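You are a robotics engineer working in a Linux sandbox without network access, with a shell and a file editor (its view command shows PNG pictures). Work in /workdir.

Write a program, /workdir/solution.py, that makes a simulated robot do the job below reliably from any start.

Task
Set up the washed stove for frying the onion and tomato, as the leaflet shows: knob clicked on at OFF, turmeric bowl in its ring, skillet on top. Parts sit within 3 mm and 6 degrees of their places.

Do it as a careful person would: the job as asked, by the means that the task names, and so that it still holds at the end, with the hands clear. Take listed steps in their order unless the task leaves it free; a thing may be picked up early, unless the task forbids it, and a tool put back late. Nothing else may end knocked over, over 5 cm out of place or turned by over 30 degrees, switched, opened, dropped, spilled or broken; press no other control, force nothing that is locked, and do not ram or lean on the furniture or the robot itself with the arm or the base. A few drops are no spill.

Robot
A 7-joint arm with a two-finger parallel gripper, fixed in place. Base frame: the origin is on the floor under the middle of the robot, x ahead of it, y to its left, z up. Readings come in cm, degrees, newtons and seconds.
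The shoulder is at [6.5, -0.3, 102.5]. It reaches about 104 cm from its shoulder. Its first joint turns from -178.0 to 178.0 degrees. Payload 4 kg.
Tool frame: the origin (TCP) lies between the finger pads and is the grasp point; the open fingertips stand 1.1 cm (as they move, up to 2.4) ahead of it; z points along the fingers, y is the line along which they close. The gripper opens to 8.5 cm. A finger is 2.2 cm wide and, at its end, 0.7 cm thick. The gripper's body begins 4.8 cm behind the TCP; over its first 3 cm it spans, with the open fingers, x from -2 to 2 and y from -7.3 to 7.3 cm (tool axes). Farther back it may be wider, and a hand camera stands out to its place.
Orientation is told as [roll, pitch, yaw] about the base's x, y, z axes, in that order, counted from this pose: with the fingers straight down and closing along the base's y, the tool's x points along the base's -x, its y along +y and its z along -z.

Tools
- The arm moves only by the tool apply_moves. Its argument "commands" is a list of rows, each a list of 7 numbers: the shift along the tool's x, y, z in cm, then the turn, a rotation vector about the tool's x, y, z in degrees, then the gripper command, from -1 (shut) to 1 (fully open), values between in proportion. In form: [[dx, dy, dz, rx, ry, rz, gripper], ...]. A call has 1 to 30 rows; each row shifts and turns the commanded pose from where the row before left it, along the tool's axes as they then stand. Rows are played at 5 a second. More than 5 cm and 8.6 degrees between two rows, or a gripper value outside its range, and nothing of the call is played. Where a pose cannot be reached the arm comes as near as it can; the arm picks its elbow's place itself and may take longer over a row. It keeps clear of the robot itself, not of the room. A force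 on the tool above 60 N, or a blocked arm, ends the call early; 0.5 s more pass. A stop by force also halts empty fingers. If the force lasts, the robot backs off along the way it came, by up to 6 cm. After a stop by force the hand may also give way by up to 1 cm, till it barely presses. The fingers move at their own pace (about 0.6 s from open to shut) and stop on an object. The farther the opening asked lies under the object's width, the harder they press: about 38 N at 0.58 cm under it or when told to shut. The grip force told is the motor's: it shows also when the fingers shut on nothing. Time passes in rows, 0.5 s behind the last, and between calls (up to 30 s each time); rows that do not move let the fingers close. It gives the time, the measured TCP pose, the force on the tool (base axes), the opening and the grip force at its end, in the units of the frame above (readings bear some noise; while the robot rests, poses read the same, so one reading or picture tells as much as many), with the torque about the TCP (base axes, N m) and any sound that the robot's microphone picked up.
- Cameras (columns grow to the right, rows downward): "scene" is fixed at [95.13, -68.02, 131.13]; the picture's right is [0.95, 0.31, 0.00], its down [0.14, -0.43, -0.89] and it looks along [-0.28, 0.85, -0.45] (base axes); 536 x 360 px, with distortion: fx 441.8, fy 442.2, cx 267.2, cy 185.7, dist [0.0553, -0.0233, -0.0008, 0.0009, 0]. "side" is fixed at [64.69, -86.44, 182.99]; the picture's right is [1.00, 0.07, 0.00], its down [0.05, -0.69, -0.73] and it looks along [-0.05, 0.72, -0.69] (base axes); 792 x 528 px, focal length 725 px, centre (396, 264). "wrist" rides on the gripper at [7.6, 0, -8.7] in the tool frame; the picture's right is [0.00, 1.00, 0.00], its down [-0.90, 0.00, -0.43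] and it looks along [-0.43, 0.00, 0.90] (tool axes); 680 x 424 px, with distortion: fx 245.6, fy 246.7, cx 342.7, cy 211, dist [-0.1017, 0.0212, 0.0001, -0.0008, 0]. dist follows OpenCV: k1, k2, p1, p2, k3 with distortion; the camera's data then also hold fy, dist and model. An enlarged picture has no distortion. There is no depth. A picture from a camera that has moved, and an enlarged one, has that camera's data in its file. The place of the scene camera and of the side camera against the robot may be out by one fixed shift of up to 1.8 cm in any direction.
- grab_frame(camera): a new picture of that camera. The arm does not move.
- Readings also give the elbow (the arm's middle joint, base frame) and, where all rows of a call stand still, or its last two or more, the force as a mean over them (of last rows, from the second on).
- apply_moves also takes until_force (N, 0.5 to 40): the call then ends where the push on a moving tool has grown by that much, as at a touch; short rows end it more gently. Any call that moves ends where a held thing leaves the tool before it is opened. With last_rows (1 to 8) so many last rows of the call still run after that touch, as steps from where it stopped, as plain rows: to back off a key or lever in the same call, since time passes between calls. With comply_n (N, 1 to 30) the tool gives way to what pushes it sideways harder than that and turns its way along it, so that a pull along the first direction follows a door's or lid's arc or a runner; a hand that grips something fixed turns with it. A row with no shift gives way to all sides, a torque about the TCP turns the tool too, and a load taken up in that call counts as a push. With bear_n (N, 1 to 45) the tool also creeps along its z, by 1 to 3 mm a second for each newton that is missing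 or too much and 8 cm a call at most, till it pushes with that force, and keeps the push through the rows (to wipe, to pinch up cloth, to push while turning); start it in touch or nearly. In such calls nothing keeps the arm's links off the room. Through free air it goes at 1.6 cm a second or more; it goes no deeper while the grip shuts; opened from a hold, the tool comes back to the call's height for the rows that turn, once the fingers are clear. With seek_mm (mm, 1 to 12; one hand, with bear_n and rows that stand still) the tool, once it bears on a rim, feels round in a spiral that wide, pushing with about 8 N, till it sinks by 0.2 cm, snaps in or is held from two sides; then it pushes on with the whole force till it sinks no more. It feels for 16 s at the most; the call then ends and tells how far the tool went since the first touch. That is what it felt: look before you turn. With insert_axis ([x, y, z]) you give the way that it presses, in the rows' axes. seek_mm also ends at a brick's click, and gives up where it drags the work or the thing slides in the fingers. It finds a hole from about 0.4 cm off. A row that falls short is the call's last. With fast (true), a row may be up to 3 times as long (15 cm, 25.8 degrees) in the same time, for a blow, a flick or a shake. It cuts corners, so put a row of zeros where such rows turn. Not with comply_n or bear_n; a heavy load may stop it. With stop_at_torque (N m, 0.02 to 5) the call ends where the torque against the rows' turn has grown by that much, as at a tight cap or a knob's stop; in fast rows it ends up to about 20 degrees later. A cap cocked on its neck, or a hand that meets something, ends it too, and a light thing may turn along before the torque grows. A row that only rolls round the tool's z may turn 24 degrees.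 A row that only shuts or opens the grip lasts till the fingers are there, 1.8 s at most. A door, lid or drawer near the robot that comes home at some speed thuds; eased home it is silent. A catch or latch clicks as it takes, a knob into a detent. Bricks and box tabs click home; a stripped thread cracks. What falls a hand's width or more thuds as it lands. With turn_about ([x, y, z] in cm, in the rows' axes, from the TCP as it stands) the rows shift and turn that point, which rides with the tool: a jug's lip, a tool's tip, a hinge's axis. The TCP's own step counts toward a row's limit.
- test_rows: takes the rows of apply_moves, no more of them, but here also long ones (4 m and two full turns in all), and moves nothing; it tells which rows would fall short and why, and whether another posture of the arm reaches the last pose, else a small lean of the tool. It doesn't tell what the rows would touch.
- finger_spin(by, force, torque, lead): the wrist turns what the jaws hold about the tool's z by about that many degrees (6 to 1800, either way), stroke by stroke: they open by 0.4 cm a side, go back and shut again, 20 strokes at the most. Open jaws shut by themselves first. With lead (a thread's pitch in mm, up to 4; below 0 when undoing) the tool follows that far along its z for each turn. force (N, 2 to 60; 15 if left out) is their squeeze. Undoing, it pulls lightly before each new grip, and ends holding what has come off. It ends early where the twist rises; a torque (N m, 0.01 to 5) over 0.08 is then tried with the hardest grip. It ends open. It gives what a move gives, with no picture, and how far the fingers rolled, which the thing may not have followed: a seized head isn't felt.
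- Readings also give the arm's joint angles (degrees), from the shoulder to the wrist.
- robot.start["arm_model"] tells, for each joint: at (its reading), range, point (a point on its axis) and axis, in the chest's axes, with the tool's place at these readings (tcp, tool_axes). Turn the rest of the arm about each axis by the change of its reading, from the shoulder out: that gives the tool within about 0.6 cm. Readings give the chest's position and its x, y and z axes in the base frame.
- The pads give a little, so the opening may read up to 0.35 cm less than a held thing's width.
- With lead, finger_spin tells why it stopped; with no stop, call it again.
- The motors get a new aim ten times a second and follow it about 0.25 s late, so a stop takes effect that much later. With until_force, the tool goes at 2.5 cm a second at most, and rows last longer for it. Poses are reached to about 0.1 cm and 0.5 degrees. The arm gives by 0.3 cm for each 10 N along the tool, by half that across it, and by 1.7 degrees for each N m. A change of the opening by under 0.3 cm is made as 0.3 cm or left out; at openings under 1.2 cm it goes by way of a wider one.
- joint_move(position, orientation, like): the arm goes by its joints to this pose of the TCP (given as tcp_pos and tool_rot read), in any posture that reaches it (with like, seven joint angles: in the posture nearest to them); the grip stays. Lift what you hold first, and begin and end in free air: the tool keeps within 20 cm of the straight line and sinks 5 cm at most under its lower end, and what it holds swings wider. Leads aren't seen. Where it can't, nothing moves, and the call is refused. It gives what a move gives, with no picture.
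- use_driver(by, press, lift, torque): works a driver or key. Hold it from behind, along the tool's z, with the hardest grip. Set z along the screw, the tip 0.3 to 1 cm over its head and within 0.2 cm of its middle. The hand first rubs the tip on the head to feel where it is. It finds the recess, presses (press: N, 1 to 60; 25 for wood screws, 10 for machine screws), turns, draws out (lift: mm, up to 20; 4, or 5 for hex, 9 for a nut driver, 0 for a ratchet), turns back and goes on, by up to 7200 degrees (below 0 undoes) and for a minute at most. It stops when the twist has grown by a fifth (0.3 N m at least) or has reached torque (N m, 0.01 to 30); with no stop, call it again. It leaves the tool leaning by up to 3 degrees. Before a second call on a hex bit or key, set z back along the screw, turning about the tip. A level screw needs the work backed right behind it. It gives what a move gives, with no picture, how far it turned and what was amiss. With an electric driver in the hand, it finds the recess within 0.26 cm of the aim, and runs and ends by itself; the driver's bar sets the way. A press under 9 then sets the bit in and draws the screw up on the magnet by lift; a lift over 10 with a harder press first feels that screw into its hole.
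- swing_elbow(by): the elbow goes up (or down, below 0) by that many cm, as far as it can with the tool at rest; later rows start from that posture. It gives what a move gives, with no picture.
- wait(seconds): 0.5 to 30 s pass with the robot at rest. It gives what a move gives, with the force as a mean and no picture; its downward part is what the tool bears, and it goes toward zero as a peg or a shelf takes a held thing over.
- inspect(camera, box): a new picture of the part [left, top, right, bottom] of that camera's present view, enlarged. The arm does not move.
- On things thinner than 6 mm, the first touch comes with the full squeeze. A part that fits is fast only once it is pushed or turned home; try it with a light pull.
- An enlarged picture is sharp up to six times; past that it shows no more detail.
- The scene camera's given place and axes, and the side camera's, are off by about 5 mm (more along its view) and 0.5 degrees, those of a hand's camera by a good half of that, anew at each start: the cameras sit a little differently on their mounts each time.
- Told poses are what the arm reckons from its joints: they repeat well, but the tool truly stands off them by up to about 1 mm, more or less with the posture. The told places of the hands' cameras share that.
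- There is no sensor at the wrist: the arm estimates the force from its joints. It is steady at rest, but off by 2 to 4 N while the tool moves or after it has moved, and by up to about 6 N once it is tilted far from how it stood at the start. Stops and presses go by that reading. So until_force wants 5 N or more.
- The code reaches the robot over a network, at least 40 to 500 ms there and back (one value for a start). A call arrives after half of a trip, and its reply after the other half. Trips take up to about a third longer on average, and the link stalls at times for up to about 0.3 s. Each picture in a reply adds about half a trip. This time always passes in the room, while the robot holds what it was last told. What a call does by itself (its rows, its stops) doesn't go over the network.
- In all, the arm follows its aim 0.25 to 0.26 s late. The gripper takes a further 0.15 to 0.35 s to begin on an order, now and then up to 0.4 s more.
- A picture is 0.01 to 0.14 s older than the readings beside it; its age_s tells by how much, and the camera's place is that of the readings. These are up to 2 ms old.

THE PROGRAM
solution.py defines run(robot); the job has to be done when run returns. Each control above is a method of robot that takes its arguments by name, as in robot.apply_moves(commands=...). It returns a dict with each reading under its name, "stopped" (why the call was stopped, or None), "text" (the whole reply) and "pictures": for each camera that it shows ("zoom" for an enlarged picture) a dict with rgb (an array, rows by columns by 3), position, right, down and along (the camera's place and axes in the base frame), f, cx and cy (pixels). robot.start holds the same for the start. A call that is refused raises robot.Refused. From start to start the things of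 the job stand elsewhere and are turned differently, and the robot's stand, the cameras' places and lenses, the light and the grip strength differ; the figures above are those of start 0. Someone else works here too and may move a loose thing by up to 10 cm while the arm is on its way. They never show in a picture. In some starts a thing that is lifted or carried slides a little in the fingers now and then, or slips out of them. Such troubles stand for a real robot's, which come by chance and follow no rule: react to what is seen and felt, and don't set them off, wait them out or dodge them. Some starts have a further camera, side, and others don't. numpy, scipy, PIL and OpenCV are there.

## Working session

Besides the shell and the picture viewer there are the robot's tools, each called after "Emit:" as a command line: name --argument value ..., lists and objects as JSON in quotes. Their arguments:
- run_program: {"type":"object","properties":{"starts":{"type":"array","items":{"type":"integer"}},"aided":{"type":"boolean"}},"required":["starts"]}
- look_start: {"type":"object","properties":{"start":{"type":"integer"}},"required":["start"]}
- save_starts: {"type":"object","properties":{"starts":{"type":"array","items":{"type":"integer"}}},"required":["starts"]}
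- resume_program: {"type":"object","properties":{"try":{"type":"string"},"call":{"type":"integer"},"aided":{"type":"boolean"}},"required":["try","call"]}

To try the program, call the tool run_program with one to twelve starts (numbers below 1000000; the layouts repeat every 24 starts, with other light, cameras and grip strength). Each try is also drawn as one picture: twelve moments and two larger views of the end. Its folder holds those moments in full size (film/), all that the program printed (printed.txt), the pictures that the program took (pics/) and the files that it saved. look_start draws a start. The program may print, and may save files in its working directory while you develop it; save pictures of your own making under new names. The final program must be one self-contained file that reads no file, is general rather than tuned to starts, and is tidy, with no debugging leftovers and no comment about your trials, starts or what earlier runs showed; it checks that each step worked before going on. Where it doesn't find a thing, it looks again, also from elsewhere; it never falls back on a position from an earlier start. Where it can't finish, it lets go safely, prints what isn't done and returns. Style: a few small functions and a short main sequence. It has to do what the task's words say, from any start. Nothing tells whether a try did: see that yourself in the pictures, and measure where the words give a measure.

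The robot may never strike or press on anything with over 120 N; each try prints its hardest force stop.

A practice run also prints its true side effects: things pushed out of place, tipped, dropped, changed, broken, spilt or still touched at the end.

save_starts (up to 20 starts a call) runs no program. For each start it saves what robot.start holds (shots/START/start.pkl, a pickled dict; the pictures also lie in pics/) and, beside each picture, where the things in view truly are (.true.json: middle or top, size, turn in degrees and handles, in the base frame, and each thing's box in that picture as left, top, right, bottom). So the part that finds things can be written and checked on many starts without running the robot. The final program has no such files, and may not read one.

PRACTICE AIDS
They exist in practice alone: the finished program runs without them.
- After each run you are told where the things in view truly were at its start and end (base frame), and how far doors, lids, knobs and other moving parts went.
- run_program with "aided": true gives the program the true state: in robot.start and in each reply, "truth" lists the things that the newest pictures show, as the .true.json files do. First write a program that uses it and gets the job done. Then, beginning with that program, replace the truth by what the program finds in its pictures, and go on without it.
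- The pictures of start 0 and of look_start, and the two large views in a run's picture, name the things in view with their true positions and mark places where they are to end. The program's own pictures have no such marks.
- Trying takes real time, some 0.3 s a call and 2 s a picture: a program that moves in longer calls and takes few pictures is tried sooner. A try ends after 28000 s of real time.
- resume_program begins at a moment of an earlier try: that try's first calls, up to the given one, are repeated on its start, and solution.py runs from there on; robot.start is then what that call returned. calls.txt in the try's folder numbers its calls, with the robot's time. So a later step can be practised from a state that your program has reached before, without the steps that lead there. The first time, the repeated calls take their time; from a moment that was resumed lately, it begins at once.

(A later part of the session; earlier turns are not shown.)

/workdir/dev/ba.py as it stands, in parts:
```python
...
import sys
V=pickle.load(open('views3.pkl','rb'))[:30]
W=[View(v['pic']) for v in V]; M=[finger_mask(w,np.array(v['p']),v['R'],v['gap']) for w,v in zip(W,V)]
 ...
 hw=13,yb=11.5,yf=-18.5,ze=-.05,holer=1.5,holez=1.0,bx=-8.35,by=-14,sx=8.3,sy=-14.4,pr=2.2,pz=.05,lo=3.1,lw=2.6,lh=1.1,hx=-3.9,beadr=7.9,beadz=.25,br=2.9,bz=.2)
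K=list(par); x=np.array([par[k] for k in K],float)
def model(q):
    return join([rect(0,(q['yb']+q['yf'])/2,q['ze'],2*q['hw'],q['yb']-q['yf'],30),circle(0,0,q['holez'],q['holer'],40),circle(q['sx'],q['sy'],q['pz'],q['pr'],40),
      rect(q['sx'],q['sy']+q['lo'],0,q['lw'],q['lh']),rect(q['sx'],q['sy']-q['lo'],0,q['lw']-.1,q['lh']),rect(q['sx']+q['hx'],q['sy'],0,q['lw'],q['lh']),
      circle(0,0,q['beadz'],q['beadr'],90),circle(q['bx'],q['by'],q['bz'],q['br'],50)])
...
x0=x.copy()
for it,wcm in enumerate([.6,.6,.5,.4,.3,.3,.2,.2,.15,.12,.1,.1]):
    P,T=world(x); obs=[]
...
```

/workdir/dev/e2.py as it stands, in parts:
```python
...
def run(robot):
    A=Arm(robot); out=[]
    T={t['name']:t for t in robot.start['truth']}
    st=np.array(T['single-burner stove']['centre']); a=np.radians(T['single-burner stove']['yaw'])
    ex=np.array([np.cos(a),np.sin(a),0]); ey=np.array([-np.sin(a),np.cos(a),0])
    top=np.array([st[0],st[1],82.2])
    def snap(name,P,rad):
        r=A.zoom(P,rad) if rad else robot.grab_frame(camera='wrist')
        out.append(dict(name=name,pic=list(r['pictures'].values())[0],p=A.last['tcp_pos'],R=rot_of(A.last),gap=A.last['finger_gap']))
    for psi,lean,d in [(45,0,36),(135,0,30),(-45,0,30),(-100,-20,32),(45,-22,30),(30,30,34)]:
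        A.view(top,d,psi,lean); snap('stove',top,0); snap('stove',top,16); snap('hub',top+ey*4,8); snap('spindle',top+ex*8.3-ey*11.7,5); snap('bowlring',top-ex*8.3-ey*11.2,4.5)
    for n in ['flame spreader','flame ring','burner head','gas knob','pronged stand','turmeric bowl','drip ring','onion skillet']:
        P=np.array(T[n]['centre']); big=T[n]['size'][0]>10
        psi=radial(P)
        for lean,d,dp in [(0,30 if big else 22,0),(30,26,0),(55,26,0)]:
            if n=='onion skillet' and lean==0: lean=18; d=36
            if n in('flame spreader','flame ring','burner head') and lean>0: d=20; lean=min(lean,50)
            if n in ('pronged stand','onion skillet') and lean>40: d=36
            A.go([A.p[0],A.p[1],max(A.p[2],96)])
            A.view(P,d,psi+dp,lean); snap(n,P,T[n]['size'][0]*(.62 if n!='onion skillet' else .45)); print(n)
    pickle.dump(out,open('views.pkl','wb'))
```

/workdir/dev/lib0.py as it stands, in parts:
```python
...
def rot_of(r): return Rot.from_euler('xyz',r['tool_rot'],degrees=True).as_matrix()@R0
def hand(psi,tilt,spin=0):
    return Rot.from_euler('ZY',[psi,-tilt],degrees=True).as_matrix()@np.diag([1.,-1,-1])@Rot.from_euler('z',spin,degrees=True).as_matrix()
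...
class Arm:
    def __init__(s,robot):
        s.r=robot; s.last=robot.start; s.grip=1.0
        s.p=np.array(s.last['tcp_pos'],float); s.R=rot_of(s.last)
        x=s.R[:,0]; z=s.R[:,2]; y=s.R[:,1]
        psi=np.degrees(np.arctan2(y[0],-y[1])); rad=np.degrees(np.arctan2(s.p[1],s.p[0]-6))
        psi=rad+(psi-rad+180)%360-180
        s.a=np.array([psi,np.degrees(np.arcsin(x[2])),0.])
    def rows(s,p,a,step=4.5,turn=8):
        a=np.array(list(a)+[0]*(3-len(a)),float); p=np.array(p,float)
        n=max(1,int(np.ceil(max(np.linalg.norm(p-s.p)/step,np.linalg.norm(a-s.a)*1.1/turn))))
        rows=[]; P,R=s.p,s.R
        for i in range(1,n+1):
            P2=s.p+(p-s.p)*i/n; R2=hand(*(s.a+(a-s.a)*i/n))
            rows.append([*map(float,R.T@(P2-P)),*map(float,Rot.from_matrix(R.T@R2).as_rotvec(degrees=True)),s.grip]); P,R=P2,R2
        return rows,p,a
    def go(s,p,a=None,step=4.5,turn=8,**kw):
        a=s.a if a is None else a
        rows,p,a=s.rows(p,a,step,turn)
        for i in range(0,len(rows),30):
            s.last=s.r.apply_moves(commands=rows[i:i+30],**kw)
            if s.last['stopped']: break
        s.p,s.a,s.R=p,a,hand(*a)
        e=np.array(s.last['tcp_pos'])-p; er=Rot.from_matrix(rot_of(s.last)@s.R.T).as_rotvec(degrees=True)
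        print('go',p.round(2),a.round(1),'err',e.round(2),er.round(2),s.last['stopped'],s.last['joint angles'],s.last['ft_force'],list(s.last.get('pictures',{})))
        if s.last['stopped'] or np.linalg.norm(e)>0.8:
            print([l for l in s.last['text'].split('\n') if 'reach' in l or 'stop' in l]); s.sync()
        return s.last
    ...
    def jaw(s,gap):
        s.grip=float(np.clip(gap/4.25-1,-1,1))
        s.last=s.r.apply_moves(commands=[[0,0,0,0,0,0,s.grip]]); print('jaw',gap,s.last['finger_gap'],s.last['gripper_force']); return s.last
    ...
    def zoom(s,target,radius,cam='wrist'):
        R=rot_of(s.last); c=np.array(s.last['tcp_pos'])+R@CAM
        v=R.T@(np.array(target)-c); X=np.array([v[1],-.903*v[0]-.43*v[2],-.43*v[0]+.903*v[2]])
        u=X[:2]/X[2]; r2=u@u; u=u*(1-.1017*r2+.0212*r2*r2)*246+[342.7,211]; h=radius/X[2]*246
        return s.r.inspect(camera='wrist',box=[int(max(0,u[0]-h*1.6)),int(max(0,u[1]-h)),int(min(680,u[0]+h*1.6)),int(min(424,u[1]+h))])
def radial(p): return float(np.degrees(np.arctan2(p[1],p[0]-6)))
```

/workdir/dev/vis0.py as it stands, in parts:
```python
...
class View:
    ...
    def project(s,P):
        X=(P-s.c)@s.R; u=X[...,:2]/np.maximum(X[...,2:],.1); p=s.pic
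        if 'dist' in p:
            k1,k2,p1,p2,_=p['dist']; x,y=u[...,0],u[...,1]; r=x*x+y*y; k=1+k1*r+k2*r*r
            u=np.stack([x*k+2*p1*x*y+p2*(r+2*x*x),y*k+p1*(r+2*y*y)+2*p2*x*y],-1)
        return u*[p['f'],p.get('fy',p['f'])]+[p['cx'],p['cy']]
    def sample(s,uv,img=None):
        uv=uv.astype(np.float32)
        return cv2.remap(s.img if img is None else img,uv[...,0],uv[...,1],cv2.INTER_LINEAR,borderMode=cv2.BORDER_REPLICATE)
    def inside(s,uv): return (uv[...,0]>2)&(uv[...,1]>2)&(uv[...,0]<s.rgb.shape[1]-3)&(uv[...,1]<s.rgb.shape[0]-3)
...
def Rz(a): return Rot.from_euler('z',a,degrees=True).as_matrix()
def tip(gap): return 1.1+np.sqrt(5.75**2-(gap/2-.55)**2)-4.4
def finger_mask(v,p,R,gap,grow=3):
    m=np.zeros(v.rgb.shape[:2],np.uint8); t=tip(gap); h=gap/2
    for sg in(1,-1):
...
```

View /workdir/view/a.png

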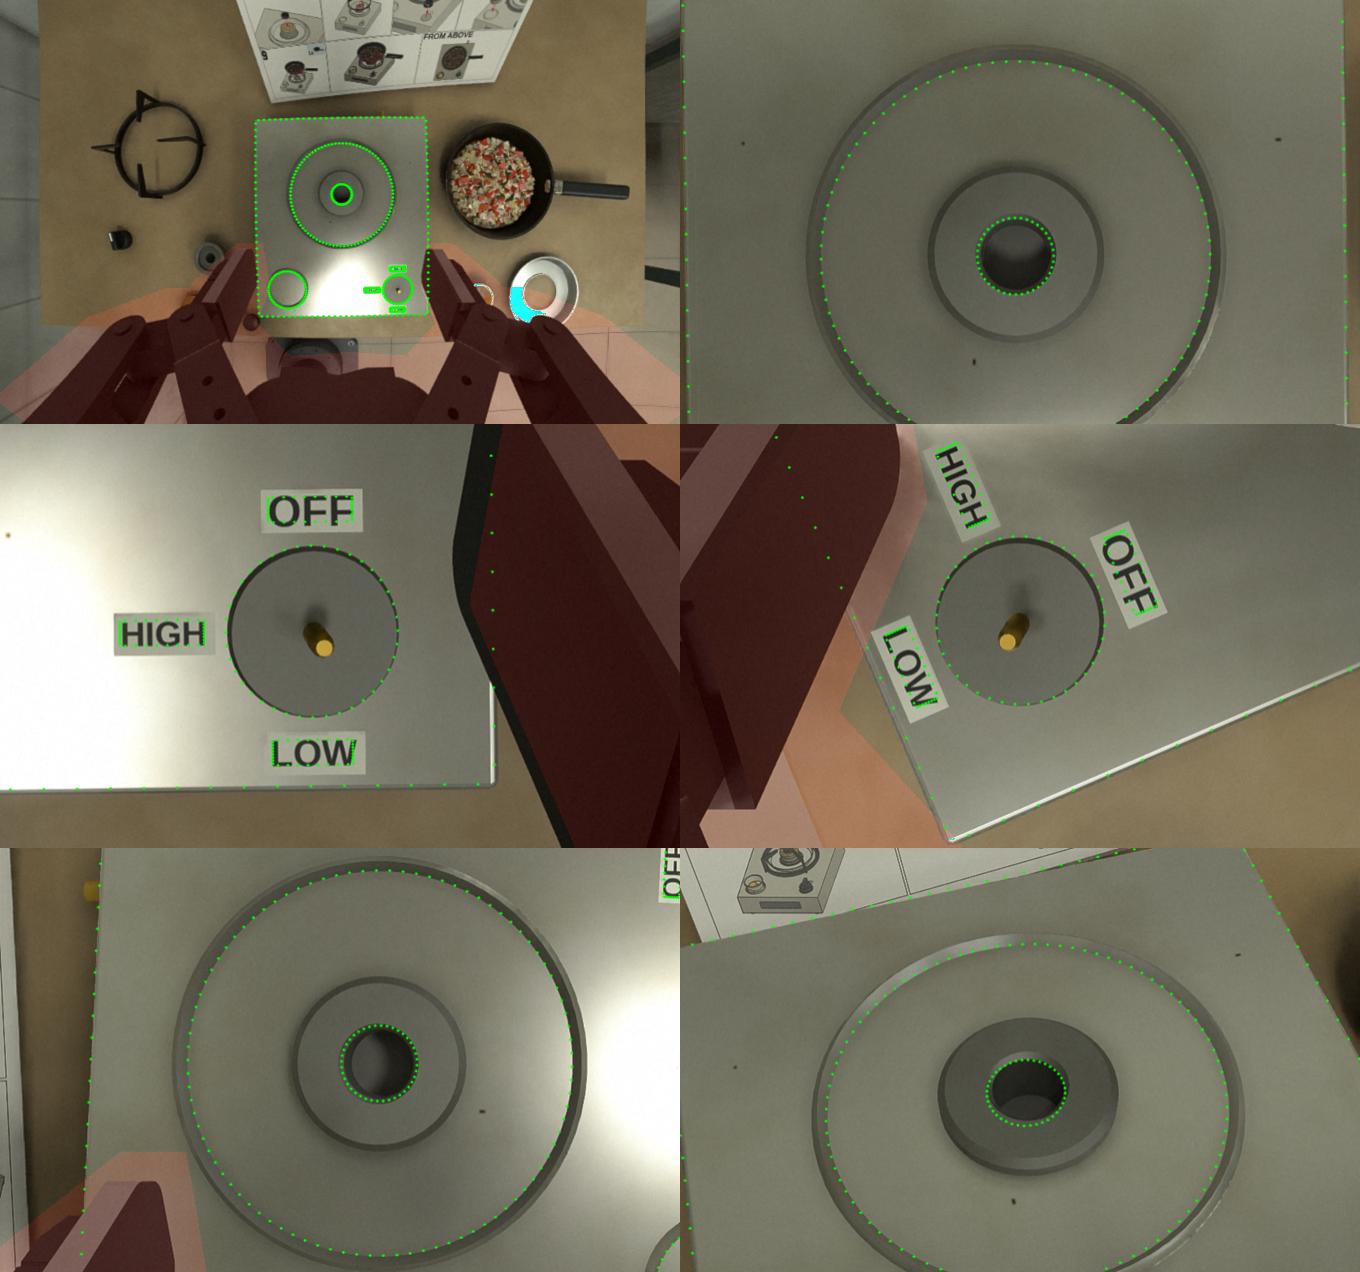

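```bash
cd /workdir/dev && python3 - <<'E'
s=open('ba.py').read()
s=s.replace("K=list(par)","par.update(m0=.19,m1=-.05,m3=-.2,m4=.14,m5=.3,x=64.31,y=43.64,z=81.98,yaw=-44.45,hw=13,yb=11.5,yf=-18.5,ze=-.15,holer=1.5,holez=.7,bx=-8.3,by=-14.0,sx=8.2,sy=-14.2,beadr=7.5,beadz=0,br=2.6,bz=0)\nK=list(par)")
s=s.replace("[.6,.6,.5,.4,.3,.3,.2,.2,.15,.12,.1,.1]","[.15]*5+[.1]*6+[.07]*6").replace("q['lw']-.1","q['lw']")
open('ba.py','w').write(s)
E
python3 ba.py | tail -3
cat > rz.py <<'E'
from vis0 import *
import sys
V=pickle.load(open('views3.pkl','rb')); B=pickle.load(open('ba3.pkl','rb')); m=np.array([B['m%d'%i] for i in range(6)])
def rzmap(idx,c,rmax,z0,z1,res):
    rs=np.arange(0.1,rmax,res); zs=np.arange(z1,z0,-res); a=np.arange(120)*2*np.pi/120; out=[]
    for i in idx:
        w=View(V[i]['pic'],m); gx=cv2.Sobel(w.img,cv2.CV_32F,1,0); gy=cv2.Sobel(w.img,cv2.CV_32F,0,1); E=[]
        for z in zs:
            P=np.stack([c[0]+rs[:,None]*np.cos(a),c[1]+rs[:,None]*np.sin(a),z+0*rs[:,None]*a],-1); uv=w.project(P)
            t=np.roll(uv,1,1)-np.roll(uv,-1,1); t/=np.linalg.norm(t,axis=2,keepdims=True)
            g=np.linalg.norm(w.sample(uv,gx)*t[...,1:]-w.sample(uv,gy)*t[...,:1],axis=2)*w.inside(uv)
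            E.append(np.sqrt(np.minimum(g,150)).mean(1))
        out.append(E)
    E=np.mean(out,0); return rs,zs,E
def draw(name,rs,zs,E,zb):
    res=rs[1]-rs[0]; k=min(700/E.shape[1],330/E.shape[0]); e=np.clip((E-np.percentile(E,20))/(E.max()-np.percentile(E,20)),0,1)
    im=cv2.applyColorMap((cv2.resize(e,None,fx=k,fy=k)*255).astype(np.uint8),cv2.COLORMAP_INFERNO)
    from scipy.ndimage import maximum_filter
    pk=np.argwhere((maximum_filter(e,9)==e)&(e>.35))
    print(name,[(round(float(rs[j]),2),round(float(zs[i]-zb),2),round(float(e[i,j]),2)) for i,j in sorted(pk,key=lambda q:q[1])])
    o=np.zeros((340,710,3),np.uint8); o[:im.shape[0],:im.shape[1]]=im; cv2.putText(o,name,(3,12),0,.5,(0,255,0)); return o
if __name__=='__main__':
    c=np.array([B['x'],B['y']]); R=Rz(B['yaw'])[:2,:2]
    rs,zs,E=rzmap([2,7,12,17,22,27],c,8.6,81.3,83.6,.02); draw('hub',rs,zs,E,B['z'])
    rs,zs,E=rzmap([3,8,13,18,23],c+R@[B['sx'],B['sy']],2.6,81.5,83.6,.02); draw('spindle',rs,zs,E,B['z'])
    rs,zs,E=rzmap([4,9,14,19,24,29],c+R@[B['bx'],B['by']],3.6,81.5,82.8,.02); draw('bowlring',rs,zs,E,B['z'])
    for n,i,p,r,h in [('spreader',30,(36.5,38.9),1.8,1.6),('ring',33,(30.2,47.7),3.2,1.5),('head',36,(40.6,51.9),3.1,3.6),('knob',39,(28.5,67.6),2.2,2.6),('stand',42,(46.2,74.3),8.2,2),('bowl',45,(68.5,13.4),3.2,2.6),('drip',48,(78.5,3.4),7.6,1.5),('pan',51,(90.2-7.25*.656,20.3+7.25*.755),10.5,5.6)]:
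        from scipy.optimize import minimize
        f=lambda q:-np.sort(rzmap([i,i+1,i+2],q,r,73.8,74.1+h,.06)[2].ravel())[-5:].mean()
        p=minimize(f,p,method='Nelder-Mead',options=dict(initial_simplex=np.array(p)+[[0,0],[.08,0],[0,.08]],xatol=.01,fatol=.01,maxfev=25)).x
        print(p.round(2)); rs,zs,E=rzmap([i,i+1,i+2],p,r,73.8,74.3+h,.02); draw(n,rs,zs,E,74)
E
time python3 rz.py
```

```text
16 0.0261
{'m0': 0.103, 'm1': -0.08, 'm2': -0.168, 'm3': -0.23, 'm4': 0.276, 'm5': -0.458, 'x': 64.301, 'y': 43.706, 'z': 82.008, 'yaw': -43.669, 'hw': 12.98, 'yb': 11.548, 'yf': -18.409, 'ze': -0.251, 'holer': 1.527, 'holez': 0.834, 'bx': -8.214, 'by': -13.919, 'sx': 8.239, 'sy': -14.349, 'pr': 2.212, 'pz': -0.053, 'lo': 3.107, 'lw': 2.624, 'lh': 1.106, 'hx': -3.777, 'beadr': 7.619, 'beadz': -0.012, 'br': 2.598, 'bz': 0.048}
[0.013 0.045] [-0.002  0.041] [-0.016  0.029] [-0.004  0.   ] [0.004 0.014] [0.013 0.001] [ 0.025 -0.004] [-0.007 -0.016] [ 0.025 -0.021] [-0.011 -0.013] [0.01  0.008] [-0.003  0.005] [-0.012 -0.025] [-0.001 -0.03 ] [-0.036 -0.022] [0.008 0.018] [ 0.002 -0.   ] [-0.02  -0.022] [-0.004 -0.028] [-0.034 -0.024] [0.003 0.008] [-0.001  0.002] [-0.007 -0.011] [-0.008 -0.026] [-0.02 -0.02] [-0.028  0.023] [-0.057  0.014] [-0.064 -0.004] [-0.037 -0.02 ] [-0.046 -0.01 ] hub [(1.02, 1.59, 0.35), (1.06, 1.05, 0.37), (1.14, 0.07, 0.36), (1.3, -0.69, 0.59), (1.34, 0.51, 1.0), (1.5, -0.69, 0.68), (1.54, 0.81, 0.99), (3.1, 0.87, 0.93), (3.4, 0.51, 0.81), (7.62, -0.03, 0.79), (7.72, 1.41, 0.47), (7.86, 0.63, 0.58), (7.92, 0.39, 0.6), (8.2, 0.05, 0.6)]
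spindle [(0.1, 0.89, 0.53), (0.1, 0.65, 0.44), (0.2, 1.23, 1.0), (0.3, 1.01, 0.78), (0.3, 0.15, 0.84), (2.12, 0.15, 0.79), (2.2, -0.01, 0.84)]
bowlring [(2.6, 0.07, 0.89), (2.78, 0.63, 0.6), (2.84, 0.37, 0.77), (3.0, -0.35, 0.45), (3.1, 0.07, 1.0)]
[36.69 39.04]
spreader [(1.48, 1.7, 1.0), (1.5, 1.48, 0.85), (1.58, 1.14, 0.52), (1.64, 0.94, 0.35)]
[30.37 47.99]
ring [(0.7, 0.48, 0.4), (0.86, 1.78, 0.64), (0.88, 1.32, 0.95), (0.88, 1.02, 1.0), (0.9, 0.72, 0.87), (0.92, -0.04, 0.75), (1.04, 1.52, 0.78), (1.06, 0.68, 0.4), (1.84, 1.52, 0.5), (1.92, 1.28, 0.48), (1.96, 1.58, 0.5), (2.06, 0.66, 0.37), (2.1, 0.3, 0.39), (2.38, 0.8, 0.38), (2.4, 1.34, 0.51), (2.4, 0.7, 0.38), (2.46, 0.18, 0.38), (2.52, -0.18, 0.39), (2.54, 0.78, 0.39), (2.62, 0.18, 0.39), (2.66, -0.18, 0.4), (2.9, 1.32, 0.78), (2.98, 0.92, 0.62), (3.04, 0.12, 0.42), (3.06, -0.06, 0.41)]
[40.7  52.01]
head [(0.78, 2.92, 0.43), (0.82, 1.98, 0.36), (0.82, 1.78, 0.35), (0.86, 1.06, 0.37), (0.88, 3.14, 1.0), (0.88, 0.52, 0.39), (0.94, 2.08, 0.37), (2.04, 3.58, 0.6), (2.18, 3.72, 0.63), (2.78, 3.72, 0.61)]
[28.67 67.71]
knob [(0.1, 2.82, 0.82), (0.1, 1.46, 0.54), (0.1, 0.32, 0.45), (0.12, 0.18, 0.42), (0.28, 0.46, 0.39), (0.3, 0.06, 0.39), (0.56, 2.46, 0.37), (0.66, 2.34, 0.35), (0.68, 1.86, 0.41), (0.82, 0.88, 0.39), (1.64, 1.5, 0.76), (1.66, 2.68, 0.48), (1.78, 1.36, 0.77), (1.84, 0.06, 1.0), (1.9, 1.14, 0.69)]
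[46.05 74.32]
stand [(7.64, 2.26, 0.63), (7.64, 1.66, 0.74), (7.74, 1.26, 0.77), (7.88, 0.92, 0.87), (7.94, 0.46, 0.91), (8.04, 1.76, 1.0), (8.14, 1.28, 0.99), (8.18, 0.74, 0.84)]
[68.5  13.43]
bowl [(0.1, 1.58, 0.42), (0.1, 1.36, 0.47), (0.28, 1.86, 0.44), (0.3, 1.08, 0.44), (1.04, -0.18, 0.38), (1.64, 1.0, 0.36), (1.64, 0.54, 0.37), (1.76, 0.74, 0.36), (1.98, 1.14, 0.38), (2.16, 0.92, 0.53), (2.24, 0.3, 0.54), (2.34, 0.6, 0.67), (2.44, 0.84, 0.44), (2.66, 2.66, 0.57), (2.76, 2.86, 0.73), (2.88, 1.78, 0.45), (2.92, 2.68, 1.0), (2.96, 1.92, 0.46), (3.08, 2.18, 0.38), (3.1, 2.02, 0.36)]
[78.5  3.5]
drip [(3.32, 1.8, 0.44), (3.36, 1.52, 0.43), (3.4, 1.16, 0.42), (3.52, 0.32, 1.0), (3.56, 0.08, 0.84), (3.66, 0.22, 0.79), (5.96, 0.34, 0.39), (6.26, 0.12, 0.58), (6.3, -0.1, 0.52), (6.72, -0.1, 0.38), (6.76, 0.08, 0.36), (6.88, 1.64, 0.69), (7.02, 1.08, 0.51), (7.04, 0.98, 0.51), (7.12, 0.72, 0.47), (7.18, 1.62, 0.9), (7.28, 1.2, 0.66), (7.32, -0.18, 0.4), (7.56, 0.08, 0.44)]
[85.47 25.88]
pan [(0.1, 2.82, 0.49), (0.1, 2.58, 0.57), (0.1, 1.98, 0.59), (0.1, 0.7, 0.54), (0.1, 0.32, 0.63), (0.12, -0.08, 0.56), (0.14, 4.58, 0.51), (0.14, 4.4, 0.51), (0.14, 1.18, 0.45), (0.2, 5.56, 0.52), (0.2, 2.32, 0.43), (0.2, 1.0, 0.46), (0.22, 3.88, 0.44), (0.22, 1.4, 0.47), (0.28, 4.1, 0.47), (0.3, 3.7, 0.48), (0.32, 2.16, 0.36), (0.4, 4.58, 0.44), (0.4, 3.48, 0.46), (0.46, 3.14, 0.55), (0.46, -0.18, 0.41), (0.5, 2.74, 0.4), (0.56, 5.66, 0.39), (0.56, 2.64, 0.4), (0.58, 5.1, 0.63), (0.58, 4.3, 0.47), (0.64, 3.98, 0.5), (0.64, 3.82, 0.45), (0.76, 5.72, 0.5), (0.76, 0.54, 0.37), (0.78, 3.34, 0.43), (0.82, 5.9, 0.55), (0.84, 3.5, 0.44), (0.84, 2.1, 0.45), (0.92, 1.84, 0.54), (0.94, 3.0, 0.38), (1.0, 4.3, 0.39), (1.02, 3.52, 0.38), (1.02, 1.72, 0.54), (1.04, 1.24, 0.48), (1.04, 0.72, 0.48), (1.08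, 3.66, 0.38), (1.1, 5.2, 0.53), (1.12, 4.02, 0.44), (1.14, 5.46, 0.48), (1.14, -0.02, 0.49), (1.16, 2.5, 0.58), (1.16, 2.22, 0.52), (1.16, 0.48, 0.47), (1.16, 0.22, 0.47), (1.18, 4.64, 0.44), (1.18, 1.9, 0.59), (1.32, 3.18, 0.43), (1.32, 0.1, 0.46), (1.34, 3.52, 0.44), (1.34, 1.52, 0.54), (1.34, 1.0, 0.58), (1.36, 2.06, 0.54), (1.42, 0.7, 0.59), (1.44, 1.66, 0.57), (1.46, 4.34, 0.48), (1.46, -0.1, 0.49), (1.52, 0.42, 0.6), (1.54, 4.46, 0.48), (1.54, 3.36, 0.54), (1.54, 1.14, 0.54), (1.58, 4.78, 0.53), (1.62, 3.58, 0.56), (1.64, 5.76, 0.55), (1.66, 1.98, 0.47), (1.68, 3.18, 0.56), (1.68, -0.18, 0.47), (1.7, 5.3, 0.46), (1.7, 5.1, 0.47), (1.72, 4.66, 0.5), (1.74, 4.12, 0.55), (1.8, 0.0, 0.45), (1.8, -0.18, 0.46), (1.88, 2.6, 0.54), (1.9, 5.46, 0.46), (1.92, 4.42, 0.54), (1.98, 5.26, 0.5), (2.0, 4.9, 0.48), (2.0, 3.38, 0.46), (2.02, 4.72, 0.51), (2.04, 3.16, 0.48), (2.08, 4.4, 0.54), (2.1, 1.78, 0.43), (2.12, 5.86, 0.5), (2.12, 1.08, 0.37), (2.16, 4.82, 0.48), (2.18, 0.88, 0.37), (2.2, 0.58, 0.37), (2.22, 5.06, 0.44), (2.22, 3.72, 0.54), (2.22, 1.04, 0.37), (2.22, 0.76, 0.38), (2.24, 2.44, 0.47), (2.26, 4.12, 0.49), (2.26, 3.96, 0.48), (2.32, 5.5, 0.48), (2.32, 2.88, 0.44), (2.42, 3.16, 0.45), (2.42, 2.06, 0.5), (2.46, 4.08, 0.43), (2.46, 0.88, 0.37), (2.48, 1.56, 0.47), (2.5, 5.16, 0.52), (2.5, 2.7, 0.4), (2.56, 3.86, 0.41), (2.58, 3.18, 0.44), (2.58, 3.06, 0.44), (2.6, 4.26, 0.45), (2.6, 3.38, 0.42), (2.62, 4.92, 0.48), (2.62, 2.22, 0.43), (2.64, 4.46, 0.47), (2.66, 0.62, 0.39), (2.68, 3.74, 0.41), (2.72, 1.08, 0.42), (2.76, 4.06, 0.45), (2.76, 2.88, 0.42), (2.78, -0.18, 0.4), (2.8, 5.08, 0.47), (2.82, 1.84, 0.39), (2.86, 4.66, 0.49), (2.86, 2.44, 0.44), (2.92, 1.46, 0.41), (2.96, 3.98, 0.46), (2.98, 1.28, 0.41), (3.0, 5.12, 0.5), (3.0, 4.26, 0.48), (3.02, 4.8, 0.51), (3.04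, 0.18, 0.48), (3.08, 3.4, 0.56), (3.08, 2.16, 0.38), (3.08, 2.0, 0.38), (3.1, 2.7, 0.47), (3.12, 4.08, 0.46), (3.12, 1.08, 0.46), (3.16, 3.94, 0.47), (3.16, 0.36, 0.47), (3.22, 1.58, 0.42), (3.22, 0.6, 0.44), (3.24, 0.04, 0.45), (3.3, 1.4, 0.41), (3.32, 4.02, 0.43), (3.34, 4.78, 0.43), (3.34, 1.74, 0.41), (3.4, 4.62, 0.43), (3.4, 1.92, 0.43), (3.46, 1.52, 0.42), (3.48, 5.5, 0.37), (3.48, 2.34, 0.45), (3.48, 0.82, 0.39), (3.52, 4.46, 0.44), (3.52, 2.1, 0.46), (3.54, 3.88, 0.41), (3.66, 1.14, 0.39), (3.7, 3.24, 0.43), (3.72, 1.6, 0.36), (3.76, 3.72, 0.38), (3.78, 1.78, 0.37), (3.82, 1.08, 0.39), (3.88, 5.42, 0.35), (3.88, 2.7, 0.43), (3.9, 4.32, 0.51), (3.94, 5.02, 0.42), (3.94, 1.7, 0.38), (3.96, 4.76, 0.41), (3.98, 4.1, 0.49), (4.0, 1.24, 0.39), (4.02, 2.44, 0.5), (4.02, 0.94, 0.41), (4.12, 3.24, 0.39), (4.14, 4.3, 0.45), (4.16, 3.56, 0.43), (4.16, 3.06, 0.38), (4.32, 0.42, 0.42), (4.34, 3.88, 0.47), (4.34, -0.04, 0.39), (4.36, 3.46, 0.42), (4.4, 1.32, 0.37), (4.42, 0.96, 0.35), (4.46, 3.32, 0.43), (4.48, 2.8, 0.39), (4.54, 4.66, 0.38), (4.56, 1.14, 0.35), (4.58, 2.6, 0.36), (4.58, 2.5, 0.36), (4.6, 3.16, 0.42), (4.6, 0.74, 0.35), (4.62, 3.48, 0.45), (4.62, 2.98, 0.43), (4.66, 1.38, 0.36), (4.68, 0.14, 0.35), (4.72, 3.98, 0.4), (4.8, -0.04, 0.37), (4.82, 1.84, 0.36), (4.82, 0.32, 0.36), (4.82, -0.18, 0.36), (4.84, 2.74, 0.37), (4.94, 2.36, 0.44), (5.0, 0.92, 0.37), (5.04, 1.76, 0.37), (5.04, -0.18, 0.38), (5.06, 2.3, 0.44), (5.08, 0.78, 0.37), (5.1, 3.72, 0.43), (5.1, 1.16, 0.36), (5.12, 1.28, 0.37), (5.14, 3.52, 0.44), (5.18, 2.74, 0.36), (5.24, 1.58, 0.4), (5.26, 1.98, 0.39), (5.26, -0.06, 0.39), (5.28, 3.1, 0.41), (5.34, 0.4, 0.38), (5.4, 2.7, 0.4), (5.4, 0.1, 0.41), (5.46, 1.56, 0.37), (5.46, 0.68, 0.37), (5.5, 2.94, 0.37), (5.54, 1.84, 0.37), (5.54, 1.04, 0.39), (5.54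, -0.18, 0.35), (5.56, 2.22, 0.41), (5.68, 2.04, 0.41), (5.68, 0.36, 0.38), (5.84, 2.06, 0.38), (5.88, 1.18, 0.36), (5.9, 1.64, 0.43), (5.92, -0.02, 0.37), (6.02, 2.96, 0.38), (6.04, 1.74, 0.41), (6.04, 1.38, 0.41), (6.06, 0.96, 0.4), (6.08, 0.24, 0.36), (6.22, 0.36, 0.41), (6.24, 0.94, 0.38), (6.28, 2.12, 0.39), (6.28, 1.64, 0.42), (6.28, 1.36, 0.4), (6.3, 2.64, 0.41), (6.36, 2.88, 0.42), (6.36, 2.4, 0.38), (6.36, 0.78, 0.39), (6.36, 0.06, 0.4), (6.36, -0.06, 0.41), (6.38, 1.14, 0.39), (6.46, 0.66, 0.4), (6.48, 0.26, 0.37), (6.58, 2.34, 0.37), (6.68, 0.32, 0.36), (6.72, 1.04, 0.38), (6.8, 2.5, 0.37), (6.8, 2.28, 0.35), (7.34, 0.62, 0.36), (7.94, 1.7, 0.69), (8.04, 0.08, 0.43), (8.2, 1.28, 0.78), (8.26, 0.0, 0.44), (8.34, 0.52, 0.53), (8.62, 0.38, 0.43), (9.5, 4.18, 0.56), (9.98, 4.14, 1.0)]
real	0m44.956s
user	0m44.965s
sys	0m0.172s
```

```bash
cd /workdir/dev && python3 - <<'E'
s=open('lib0.py').read()
s=s.replace("print('go',p.round(2),a.round(1),'err',e.round(2),er.round(2),s.last['stopped'],s.last['joint angles'],s.last['ft_force'],list(s.last.get('pictures',{})))","if s.verbose: print('go',p.round(1),'err',e.round(2),er.round(1),s.last['stopped'],s.last['ft_force'],s.last['ft_torque'],s.last['finger_gap'],s.last['elbow'])")
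s=s.replace("s.grip=1.0","s.grip=1.0; s.verbose=False")
s+="""
def tip(gap): return 1.1+np.sqrt(5.75**2-(gap/2-.55)**2)-4.4
"""
open('lib0.py','w').write(s)
E
cat > e3.py <<'E'
import pickle
def run(robot):
    A=Arm(robot); out=[]
    T={t['name']:t for t in robot.start['truth']}
    def snap(name):
        r=robot.grab_frame(camera='wrist')
        out.append(dict(name=name,pic=r['pictures']['wrist'],p=A.last['tcp_pos'],R=rot_of(A.last),gap=A.last['finger_gap']))
        print('   ',[(t['centre'],t['yaw'],t['tilt'],t['foot_top_z']) for t in r['truth'] if t['name']==name])
    def test(name,P,a,depth,op,box):
        R=hand(*a); p=P+R[:,2]*(depth-2.4)
        A.go([A.p[0],A.p[1],98]); A.grip=op/4.25-1; A.go([*(p-R[:,2]*8)[:2],98],a); A.go(p-R[:,2]*6)
        A.verbose=True; print(name)
        A.go(p-R[:,2]*2); A.go(p,step=.4,until_force=10); w=robot.wait(seconds=.5); print(w['ft_force'],w['ft_torque']); snap(name)
        A.jaw(0); snap(name); A.go(p+[0,0,1.5],step=.3); A.go(p+[0,0,6],step=1); snap(name)
        w=robot.wait(seconds=2); print(w['ft_force'],w['ft_torque']); snap(name)
        robot.inspect(camera='scene',box=box)
        A.go(p+[-5,0,12],step=3); A.go(p+[0,0,6],step=3); snap(name)
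        A.go(p,step=.5); A.jaw(op); snap(name); A.go(p-R[:,2]*6); A.verbose=False
    def box(P,h):
        c=robot.start['pictures']['scene']; v=np.array(P)-c['position']; z=v@c['along']; u=v@c['right']/z*c['f']+c['cx']; w=v@c['down']/z*c['f']+c['cy']; h=h/z*c['f']
        return [int(u-h*1.5),int(w-h),int(u+h*1.5),int(min(359,w+h))]
    t=T['drip ring']; c=np.array(t['centre']); psi=radial(c); d=np.array([np.cos(np.radians(psi)),np.sin(np.radians(psi)),0])
    test('drip ring',np.r_[c[:2],75.5]-d*7.05,(psi,28,90),.85,1.4,box(c+[0,0,7],10))
    t=T['onion skillet']; y=np.radians(t['yaw']); c=np.array(t['centre'])-7.25*np.array([np.cos(y),np.sin(y),0]); psi=radial(c); d=np.array([np.cos(np.radians(psi)),np.sin(np.radians(psi)),0])
    test('onion skillet',np.r_[c[:2],78.05]-d*9.7,(psi,22,90),2.5,2.2,box(c+[0,0,7],14))
    t=T['pronged stand']; c=np.array(t['centre']); psi=radial(c); psi=psi+(t['yaw']-psi+45)%90-45; d=np.array([np.cos(np.radians(psi)),np.sin(np.radians(psi)),0])
    test('pronged stand',np.r_[c[:2],79.5]-d*5.8,(psi,15,0),1.7,2.2,box(c+[0,0,7],12))
    pickle.dump(out,open('views.pkl','wb'))
E
cat lib0.py e3.py > ../solution.py
```

```text
(no output)
```

Emit:
run_program --starts '[1]' --aided true

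```text
start 1: the program crashed; ended at 2 s after 2 calls; force stops 0; side effects: none; picture: runs/007_start1/film.png
truly, at the start (base frame, cm): single-burner stove middle [68.1, 33.2, 78.6], turned -45.0 degrees; drip ring middle [88.2, -6.1, 74.7], turned 42.0 degrees; burner head middle [44.1, 39.0, 75.8], turned 75.0 degrees; flame ring middle [36.2, 52.6, 74.7], turned 38.0 degrees; flame spreader middle [34.7, 42.6, 74.8], turned -127.0 degrees; pronged stand middle [52.4, 58.0, 76.7], turned -54.0 degrees; turmeric bowl middle [77.3, 10.3, 75.3], turned -61.0 degrees; onion skillet middle [101.7, 13.4, 76.8], turned -30.0 degrees; gas knob middle [24.8, 63.4, 75.3], turned 132.0 degrees
truly, at the end (base frame, cm): single-burner stove middle [68.1, 33.2, 78.6], turned -45.0 degrees; drip ring middle [88.2, -6.1, 74.7], turned 42.0 degrees; burner head middle [44.1, 39.0, 75.8], turned 75.0 degrees; flame ring middle [36.2, 52.6, 74.7], turned 38.0 degrees; flame spreader middle [34.7, 42.6, 74.8], turned -127.0 degrees; pronged stand middle [52.4, 58.0, 76.7], turned -54.0 degrees; turmeric bowl middle [77.3, 10.3, 75.3], turned -61.0 degrees; onion skillet middle [101.7, 13.4, 76.8], turned -30.0 degrees; gas knob middle [24.8, 63.4, 75.3], turned 132.0 degrees
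Traceback (most recent call last):
  File "solution.py", line 77, in run
    test('drip ring',np.r_[c[:2],75.5]-d*7.05,(psi,28,90),.85,1.4,box(c+[0,0,7],10))
    ~~~~^^^^^^^^^^^^^^^^^^^^^^^^^^^^^^^^^^^^^^^^^^^^^^^^^^^^^^^^^^^^^^^^^^^^^^^^^^^^
  File "solution.py", line 65, in test
    A.go([A.p[0],A.p[1],98]); A.grip=op/4.25-1; A.go([*(p-R[:,2]*8)[:2],98],a); A.go(p-R[:,2]*6)
                                                ~~~~^^^^^^^^^^^^^^^^^^^^^^^^^^
  File "solution.py", line 28, in go
    s.last=s.r.apply_moves(commands=rows[i:i+30],**kw)
           ~~~~~~~~~~~~~~~^^^^^^^^^^^^^^^^^^^^^^^^^^^^
Refused: row 1 steps farther than a row can; nothing moved
```

```bash
cd /workdir/dev && sed -i 's/np.linalg.norm(a-s.a)\*1.1\/turn/np.abs(a-s.a).sum()\/turn/' lib0.py && cat lib0.py e3.py > ../solution.py
```

```text
(no output)
```

Emit:
run_program --starts '[1]' --aided true

```text
start 1: the program ran to its end; ended at 91 s after 67 calls; force stops 0; side effects: none; picture: runs/008_start1/film.png
truly, at the start (base frame, cm): single-burner stove middle [68.1, 33.2, 78.6], turned -45.0 degrees; drip ring middle [88.2, -6.1, 74.7], turned 42.0 degrees; burner head middle [44.1, 39.0, 75.8], turned 75.0 degrees; flame ring middle [36.2, 52.6, 74.7], turned 38.0 degrees; flame spreader middle [34.7, 42.6, 74.8], turned -127.0 degrees; pronged stand middle [52.4, 58.0, 76.7], turned -54.0 degrees; turmeric bowl middle [77.3, 10.3, 75.3], turned -61.0 degrees; onion skillet middle [101.7, 13.4, 76.8], turned -30.0 degrees; gas knob middle [24.8, 63.4, 75.3], turned 132.0 degrees
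truly, at the end (base frame, cm): single-burner stove middle [68.1, 33.2, 78.6], turned -45.0 degrees; drip ring middle [93.5, -12.0, 74.7], turned 43.0 degrees; burner head middle [44.1, 39.0, 75.8], turned 75.0 degrees; flame ring middle [36.2, 52.6, 74.7], turned 38.0 degrees; flame spreader middle [34.7, 42.6, 74.8], turned -127.0 degrees; pronged stand middle [52.4, 58.0, 76.7], turned -54.0 degrees; turmeric bowl middle [77.3, 10.3, 75.3], turned -61.0 degrees; onion skillet middle [101.6, 12.7, 76.8], turned -34.0 degrees; gas knob middle [24.8, 63.4, 75.3], turned 132.0 degrees; leaflet middle [86.0, 59.0, 87.3], turned -38.0 degrees
])]
go [85.9 15.2 79.5] err [ 0.05 -0.11  0.06] [-0.1  0.2 -0.1] None [2.3, 2.0, -5.4] [-0.29, 0.99, -0.01] 0.36 [43.59, 15.9, 112.5]
go [85.9 15.2 84. ] err [ 0.05 -0.08  0.06] [-0.1  0.2 -0.1] None [0.9, 1.5, -5.6] [-0.32, 0.86, -0.03] 0.36 [43.3, 15.19, 114.6]
    [([101.5, 12.5, 82.7], -34.0, 1, [79.7, 85.8])]
[0.9, 1.5, -5.6] [-0.31, 0.86, 0.02]
    [([101.5, 12.5, 82.7], -34.0, 1, [79.7, 85.8])]
go [80.9 15.2 90. ] err [ 0.18 -0.08  0.07] [-0.1  0.2 -0.1] None [0.3, 0.8, -4.5] [-0.14, 0.92, -0.12] 0.36 [38.9, 18.12, 121.5]
go [85.9 15.2 84. ] err [-0.1  -0.2  -0.86] [-0.2  0.7 -0.1] None [0.7, -1.0, -7.7] [0.04, 0.63, 0.15] 0.36 [43.42, 15.2, 114.2]
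[]
    [([101.4, 12.5, 82.0], -34.0, 1, [79.0, 85.1])]
go [85.9 15.2 78. ] err [0.13 0.23 0.84] [-0.  -0.5  0. ] None [0.3, 0.0, -4.3] [-0.06, 0.79, 0.1] 0.36 [43.81, 15.78, 112.31]
[]
jaw 2.2 2.21 0.0
    [([101.6, 12.7, 76.8], -34.0, 0, [74.0, 79.6])]
go [83.7 14.8 83.5] err [ 0.06 -0.02 -0.09] [ 0.  -0.2 -0. ] None [-0.1, 1.0, 1.6] [-0.16, 0.24, -0.1] 2.21 [41.6, 17.41, 116.57]
pronged stand
go [47.1 54.2 82.1] err [-0.05 -0.07  0.03] [ 0.2 -0.1  0. ] None [1.0, -0.5, -0.5] [0.1, 0.31, 0.17] 2.21 [16.51, 33.79, 125.21]
go [47.6 54.5 80.2] err [-0.   -0.1   0.03] [ 0.2 -0.1  0. ] None [0.5, -0.5, -1.3] [0.16, 0.25, 0.25] 2.21 [17.29, 34.4, 124.0]
[0.2, 0.2, -0.8] [0.1, 0.22, 0.21]
    [([52.4, 58.0, 76.7], -54.0, 0, [74.0, 79.5])]
jaw 0 0.0 29.3
    [([52.4, 58.0, 76.7], -54.0, 0, [74.0, 79.5])]
go [47.6 54.5 81.7] err [-0.01 -0.02  0.09] [ 0.3 -0.2  0. ] None [0.3, 0.1, -0.6] [-0.06, 0.09, 0.02] 0.0 [16.99, 34.0, 124.71]
go [47.6 54.5 86.2] err [-0.01 -0.07 -0.04] [ 0.3 -0.2  0. ] None [1.1, 0.1, 0.1] [-0.12, 0.29, 0.17] 0.0 [16.3, 33.11, 126.37]
    [([52.4, 58.0, 76.7], -54.0, 0, [74.0, 79.5])]
[0.9, 0.0, 0.1] [-0.11, 0.26, 0.15]
    [([52.4, 58.0, 76.7], -54.0, 0, [74.0, 79.5])]
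go [42.6 54.5 92.2] err [-0.08 -0.13  0.04] [ 0.3 -0.2  0. ] None [0.8, 1.6, 0.4] [-0.25, 0.19, 0.11] 0.0 [11.99, 30.9, 130.41]
go [47.6 54.5 86.2] err [-0.03 -0.06  0.01] [ 0.2 -0.1  0.1] None [3.2, -0.3, 0.7] [-0.02, 0.59, 0.3] 0.0 [16.4, 32.99, 126.39]
    [([52.4, 58.0, 76.7], -54.0, 0, [74.0, 79.5])]
go [47.6 54.5 80.2] err [-0.02 -0.11  0.09] [ 0.3 -0.2  0. ] None [0.6, -1.0, -0.4] [0.07, 0.19, 0.04] 0.0 [16.99, 34.5, 123.8]
jaw 2.2 2.21 0.0
    [([52.4, 58.0, 76.7], -54.0, 0, [74.0, 79.5])]
go [46.3 53.6 86. ] err [-0.03 -0.07  0.09] [ 0.3 -0.2  0. ] None [-0.4, -0.2, -1.4] [0.0, 0.06, 0.01] 2.21 [15.3, 32.6, 127.51]
```

```bash
cd /workdir; head -28 runs/008_start1/printed.txt | cut -c1-150; ls runs/008_start1/pics/*zoom.png; cp runs/008_start1/views.pkl dev/views1.pkl; python3 - <<'E'
import pickle,cv2,numpy as np,glob
V=pickle.load(open('/workdir/dev/views1.pkl','rb'))
Z=sorted(glob.glob('/workdir/runs/008_start1/pics/*zoom.png'))
ims=[]
for k in range(3):
    ims+=[V[6*k]['pic']['rgb'][:,:,::-1],V[6*k+2]['pic']['rgb'][:,:,::-1],cv2.imread(Z[k])]
ims=[cv2.resize(i,(480,300),interpolation=cv2.INTER_AREA) for i in ims]
cv2.imwrite('/workdir/view/a.png',np.vstack([np.hstack(ims[i:i+3]) for i in(0,3,6)]))
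E
```

```text
drip ring
go [79.5 -5.5 78.6] err [-0.05 -0.08 -0.  ] [0.1 0.1 0. ] None [-0.5, 1.7, -0.1] [-0.12, 0.09, -0.03] 1.39 [42.31, 11.9, 120.2]
go [80.4 -5.5 76.9] err [-0.04 -0.05 -0.01] [0.1 0.1 0.1] None [1.1, 0.3, -0.9] [-0.07, 0.25, -0.09] 1.39 [43.11, 11.5, 118.7]
[1.1, 0.2, -0.7] [-0.07, 0.27, -0.08]
    [([93.5, -12.0, 74.7], 43.0, 0, [74.0, 75.5])]
jaw 0 0.0 28.4
    [([93.5, -12.0, 74.7], 43.0, 0, [74.0, 75.5])]
go [80.4 -5.5 78.4] err [-0.   -0.05  0.02] [ 0.1 -0.   0.1] None [-0.5, 1.1, 0.5] [-0.19, 0.13, -0.04] 0.0 [42.7, 11.59, 119.49]
go [80.4 -5.5 82.9] err [-0.02 -0.06 -0.03] [0.1 0.1 0.1] None [1.0, 1.6, 0.3] [-0.21, 0.25, -0.13] 0.0 [41.59, 11.89, 121.4]
    [([93.5, -12.0, 74.7], 43.0, 0, [74.0, 75.5])]
[0.9, 1.6, 0.5] [-0.24, 0.27, -0.09]
    [([93.5, -12.0, 74.7], 43.0, 0, [74.0, 75.5])]
go [75.4 -5.5 88.9] err [-0.   -0.05 -0.01] [ 0.1 -0.1  0.1] None [0.5, -0.5, -0.7] [0.09, 0.18, 0.08] 0.0 [37.39, 13.21, 127.21]
go [80.4 -5.5 82.9] err [ 0.05 -0.08 -0.09] [0.1 0.1 0. ] None [0.9, 0.7, 0.3] [-0.18, 0.26, 0.03] 0.0 [41.69, 11.79, 121.39]
    [([93.5, -12.0, 74.7], 43.0, 0, [74.0, 75.5])]
go [80.4 -5.5 76.9] err [ 0.02 -0.14 -0.03] [0.1 0.1 0.1] None [1.1, 0.6, 1.8] [-0.08, 0.43, 0.02] 0.0 [43.19, 11.61, 118.38]
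jaw 1.4 1.39 0.1
    [([93.5, -12.0, 74.7], 43.0, 0, [74.0, 75.5])]
go [77.6 -5.3 82.2] err [ 0.05 -0.01 -0.01] [ 0.1 -0.   0.1] None [0.2, 1.0, 0.0] [-0.14, 0.08, -0.11] 1.39 [40.4, 12.5, 123.19]
onion skillet
go [85.2 15.1 79.8] err [ 0.14 -0.05  0.27] [ 0.1 -0.1  0. ] None [0.5, 0.3, 2.4] [-0.13, 0.2, 0.03] 2.21 [43.1, 16.3, 113.91]
go [85.9 15.2 78. ] err [ 0.04 -0.1  -0.03] [-0.   0.1 -0.1] None [0.5, -0.5, 0.9] [0.06, 0.22, 0.09] 2.21 [43.8, 15.8, 112.08]
[0.4, -0.4, 1.0] [0.04, 0.24, 0.07]
    [([101.7, 13.4, 76.8], -30.0, 0, [74.0, 79.6])]
jaw 0 0.36 32.7
    [([101.6, 12.9, 76.8], -32.0, 0, [74.0, 79.7])]
go [85.9 15.2 79.5] err [ 0.05 -0.11  0.06] [-0.1  0.2 -0.1] None [2.3, 2.0, -5.4] [-0.29, 0.99, -0.01] 0.36 [43.59, 15.9, 112.5]
go [85.9 15.2 84. ] err [ 0.05 -0.08  0.06] [-0.1  0.2 -0.1] None [0.9, 1.5, -5.6] [-0.32, 0.86, -0.03] 0.36 [43.3, 15.19, 114.6]
runs/008_start1/pics/019_zoom.png
runs/008_start1/pics/045_zoom.png
runs/008_start1/pics/073_zoom.png
```

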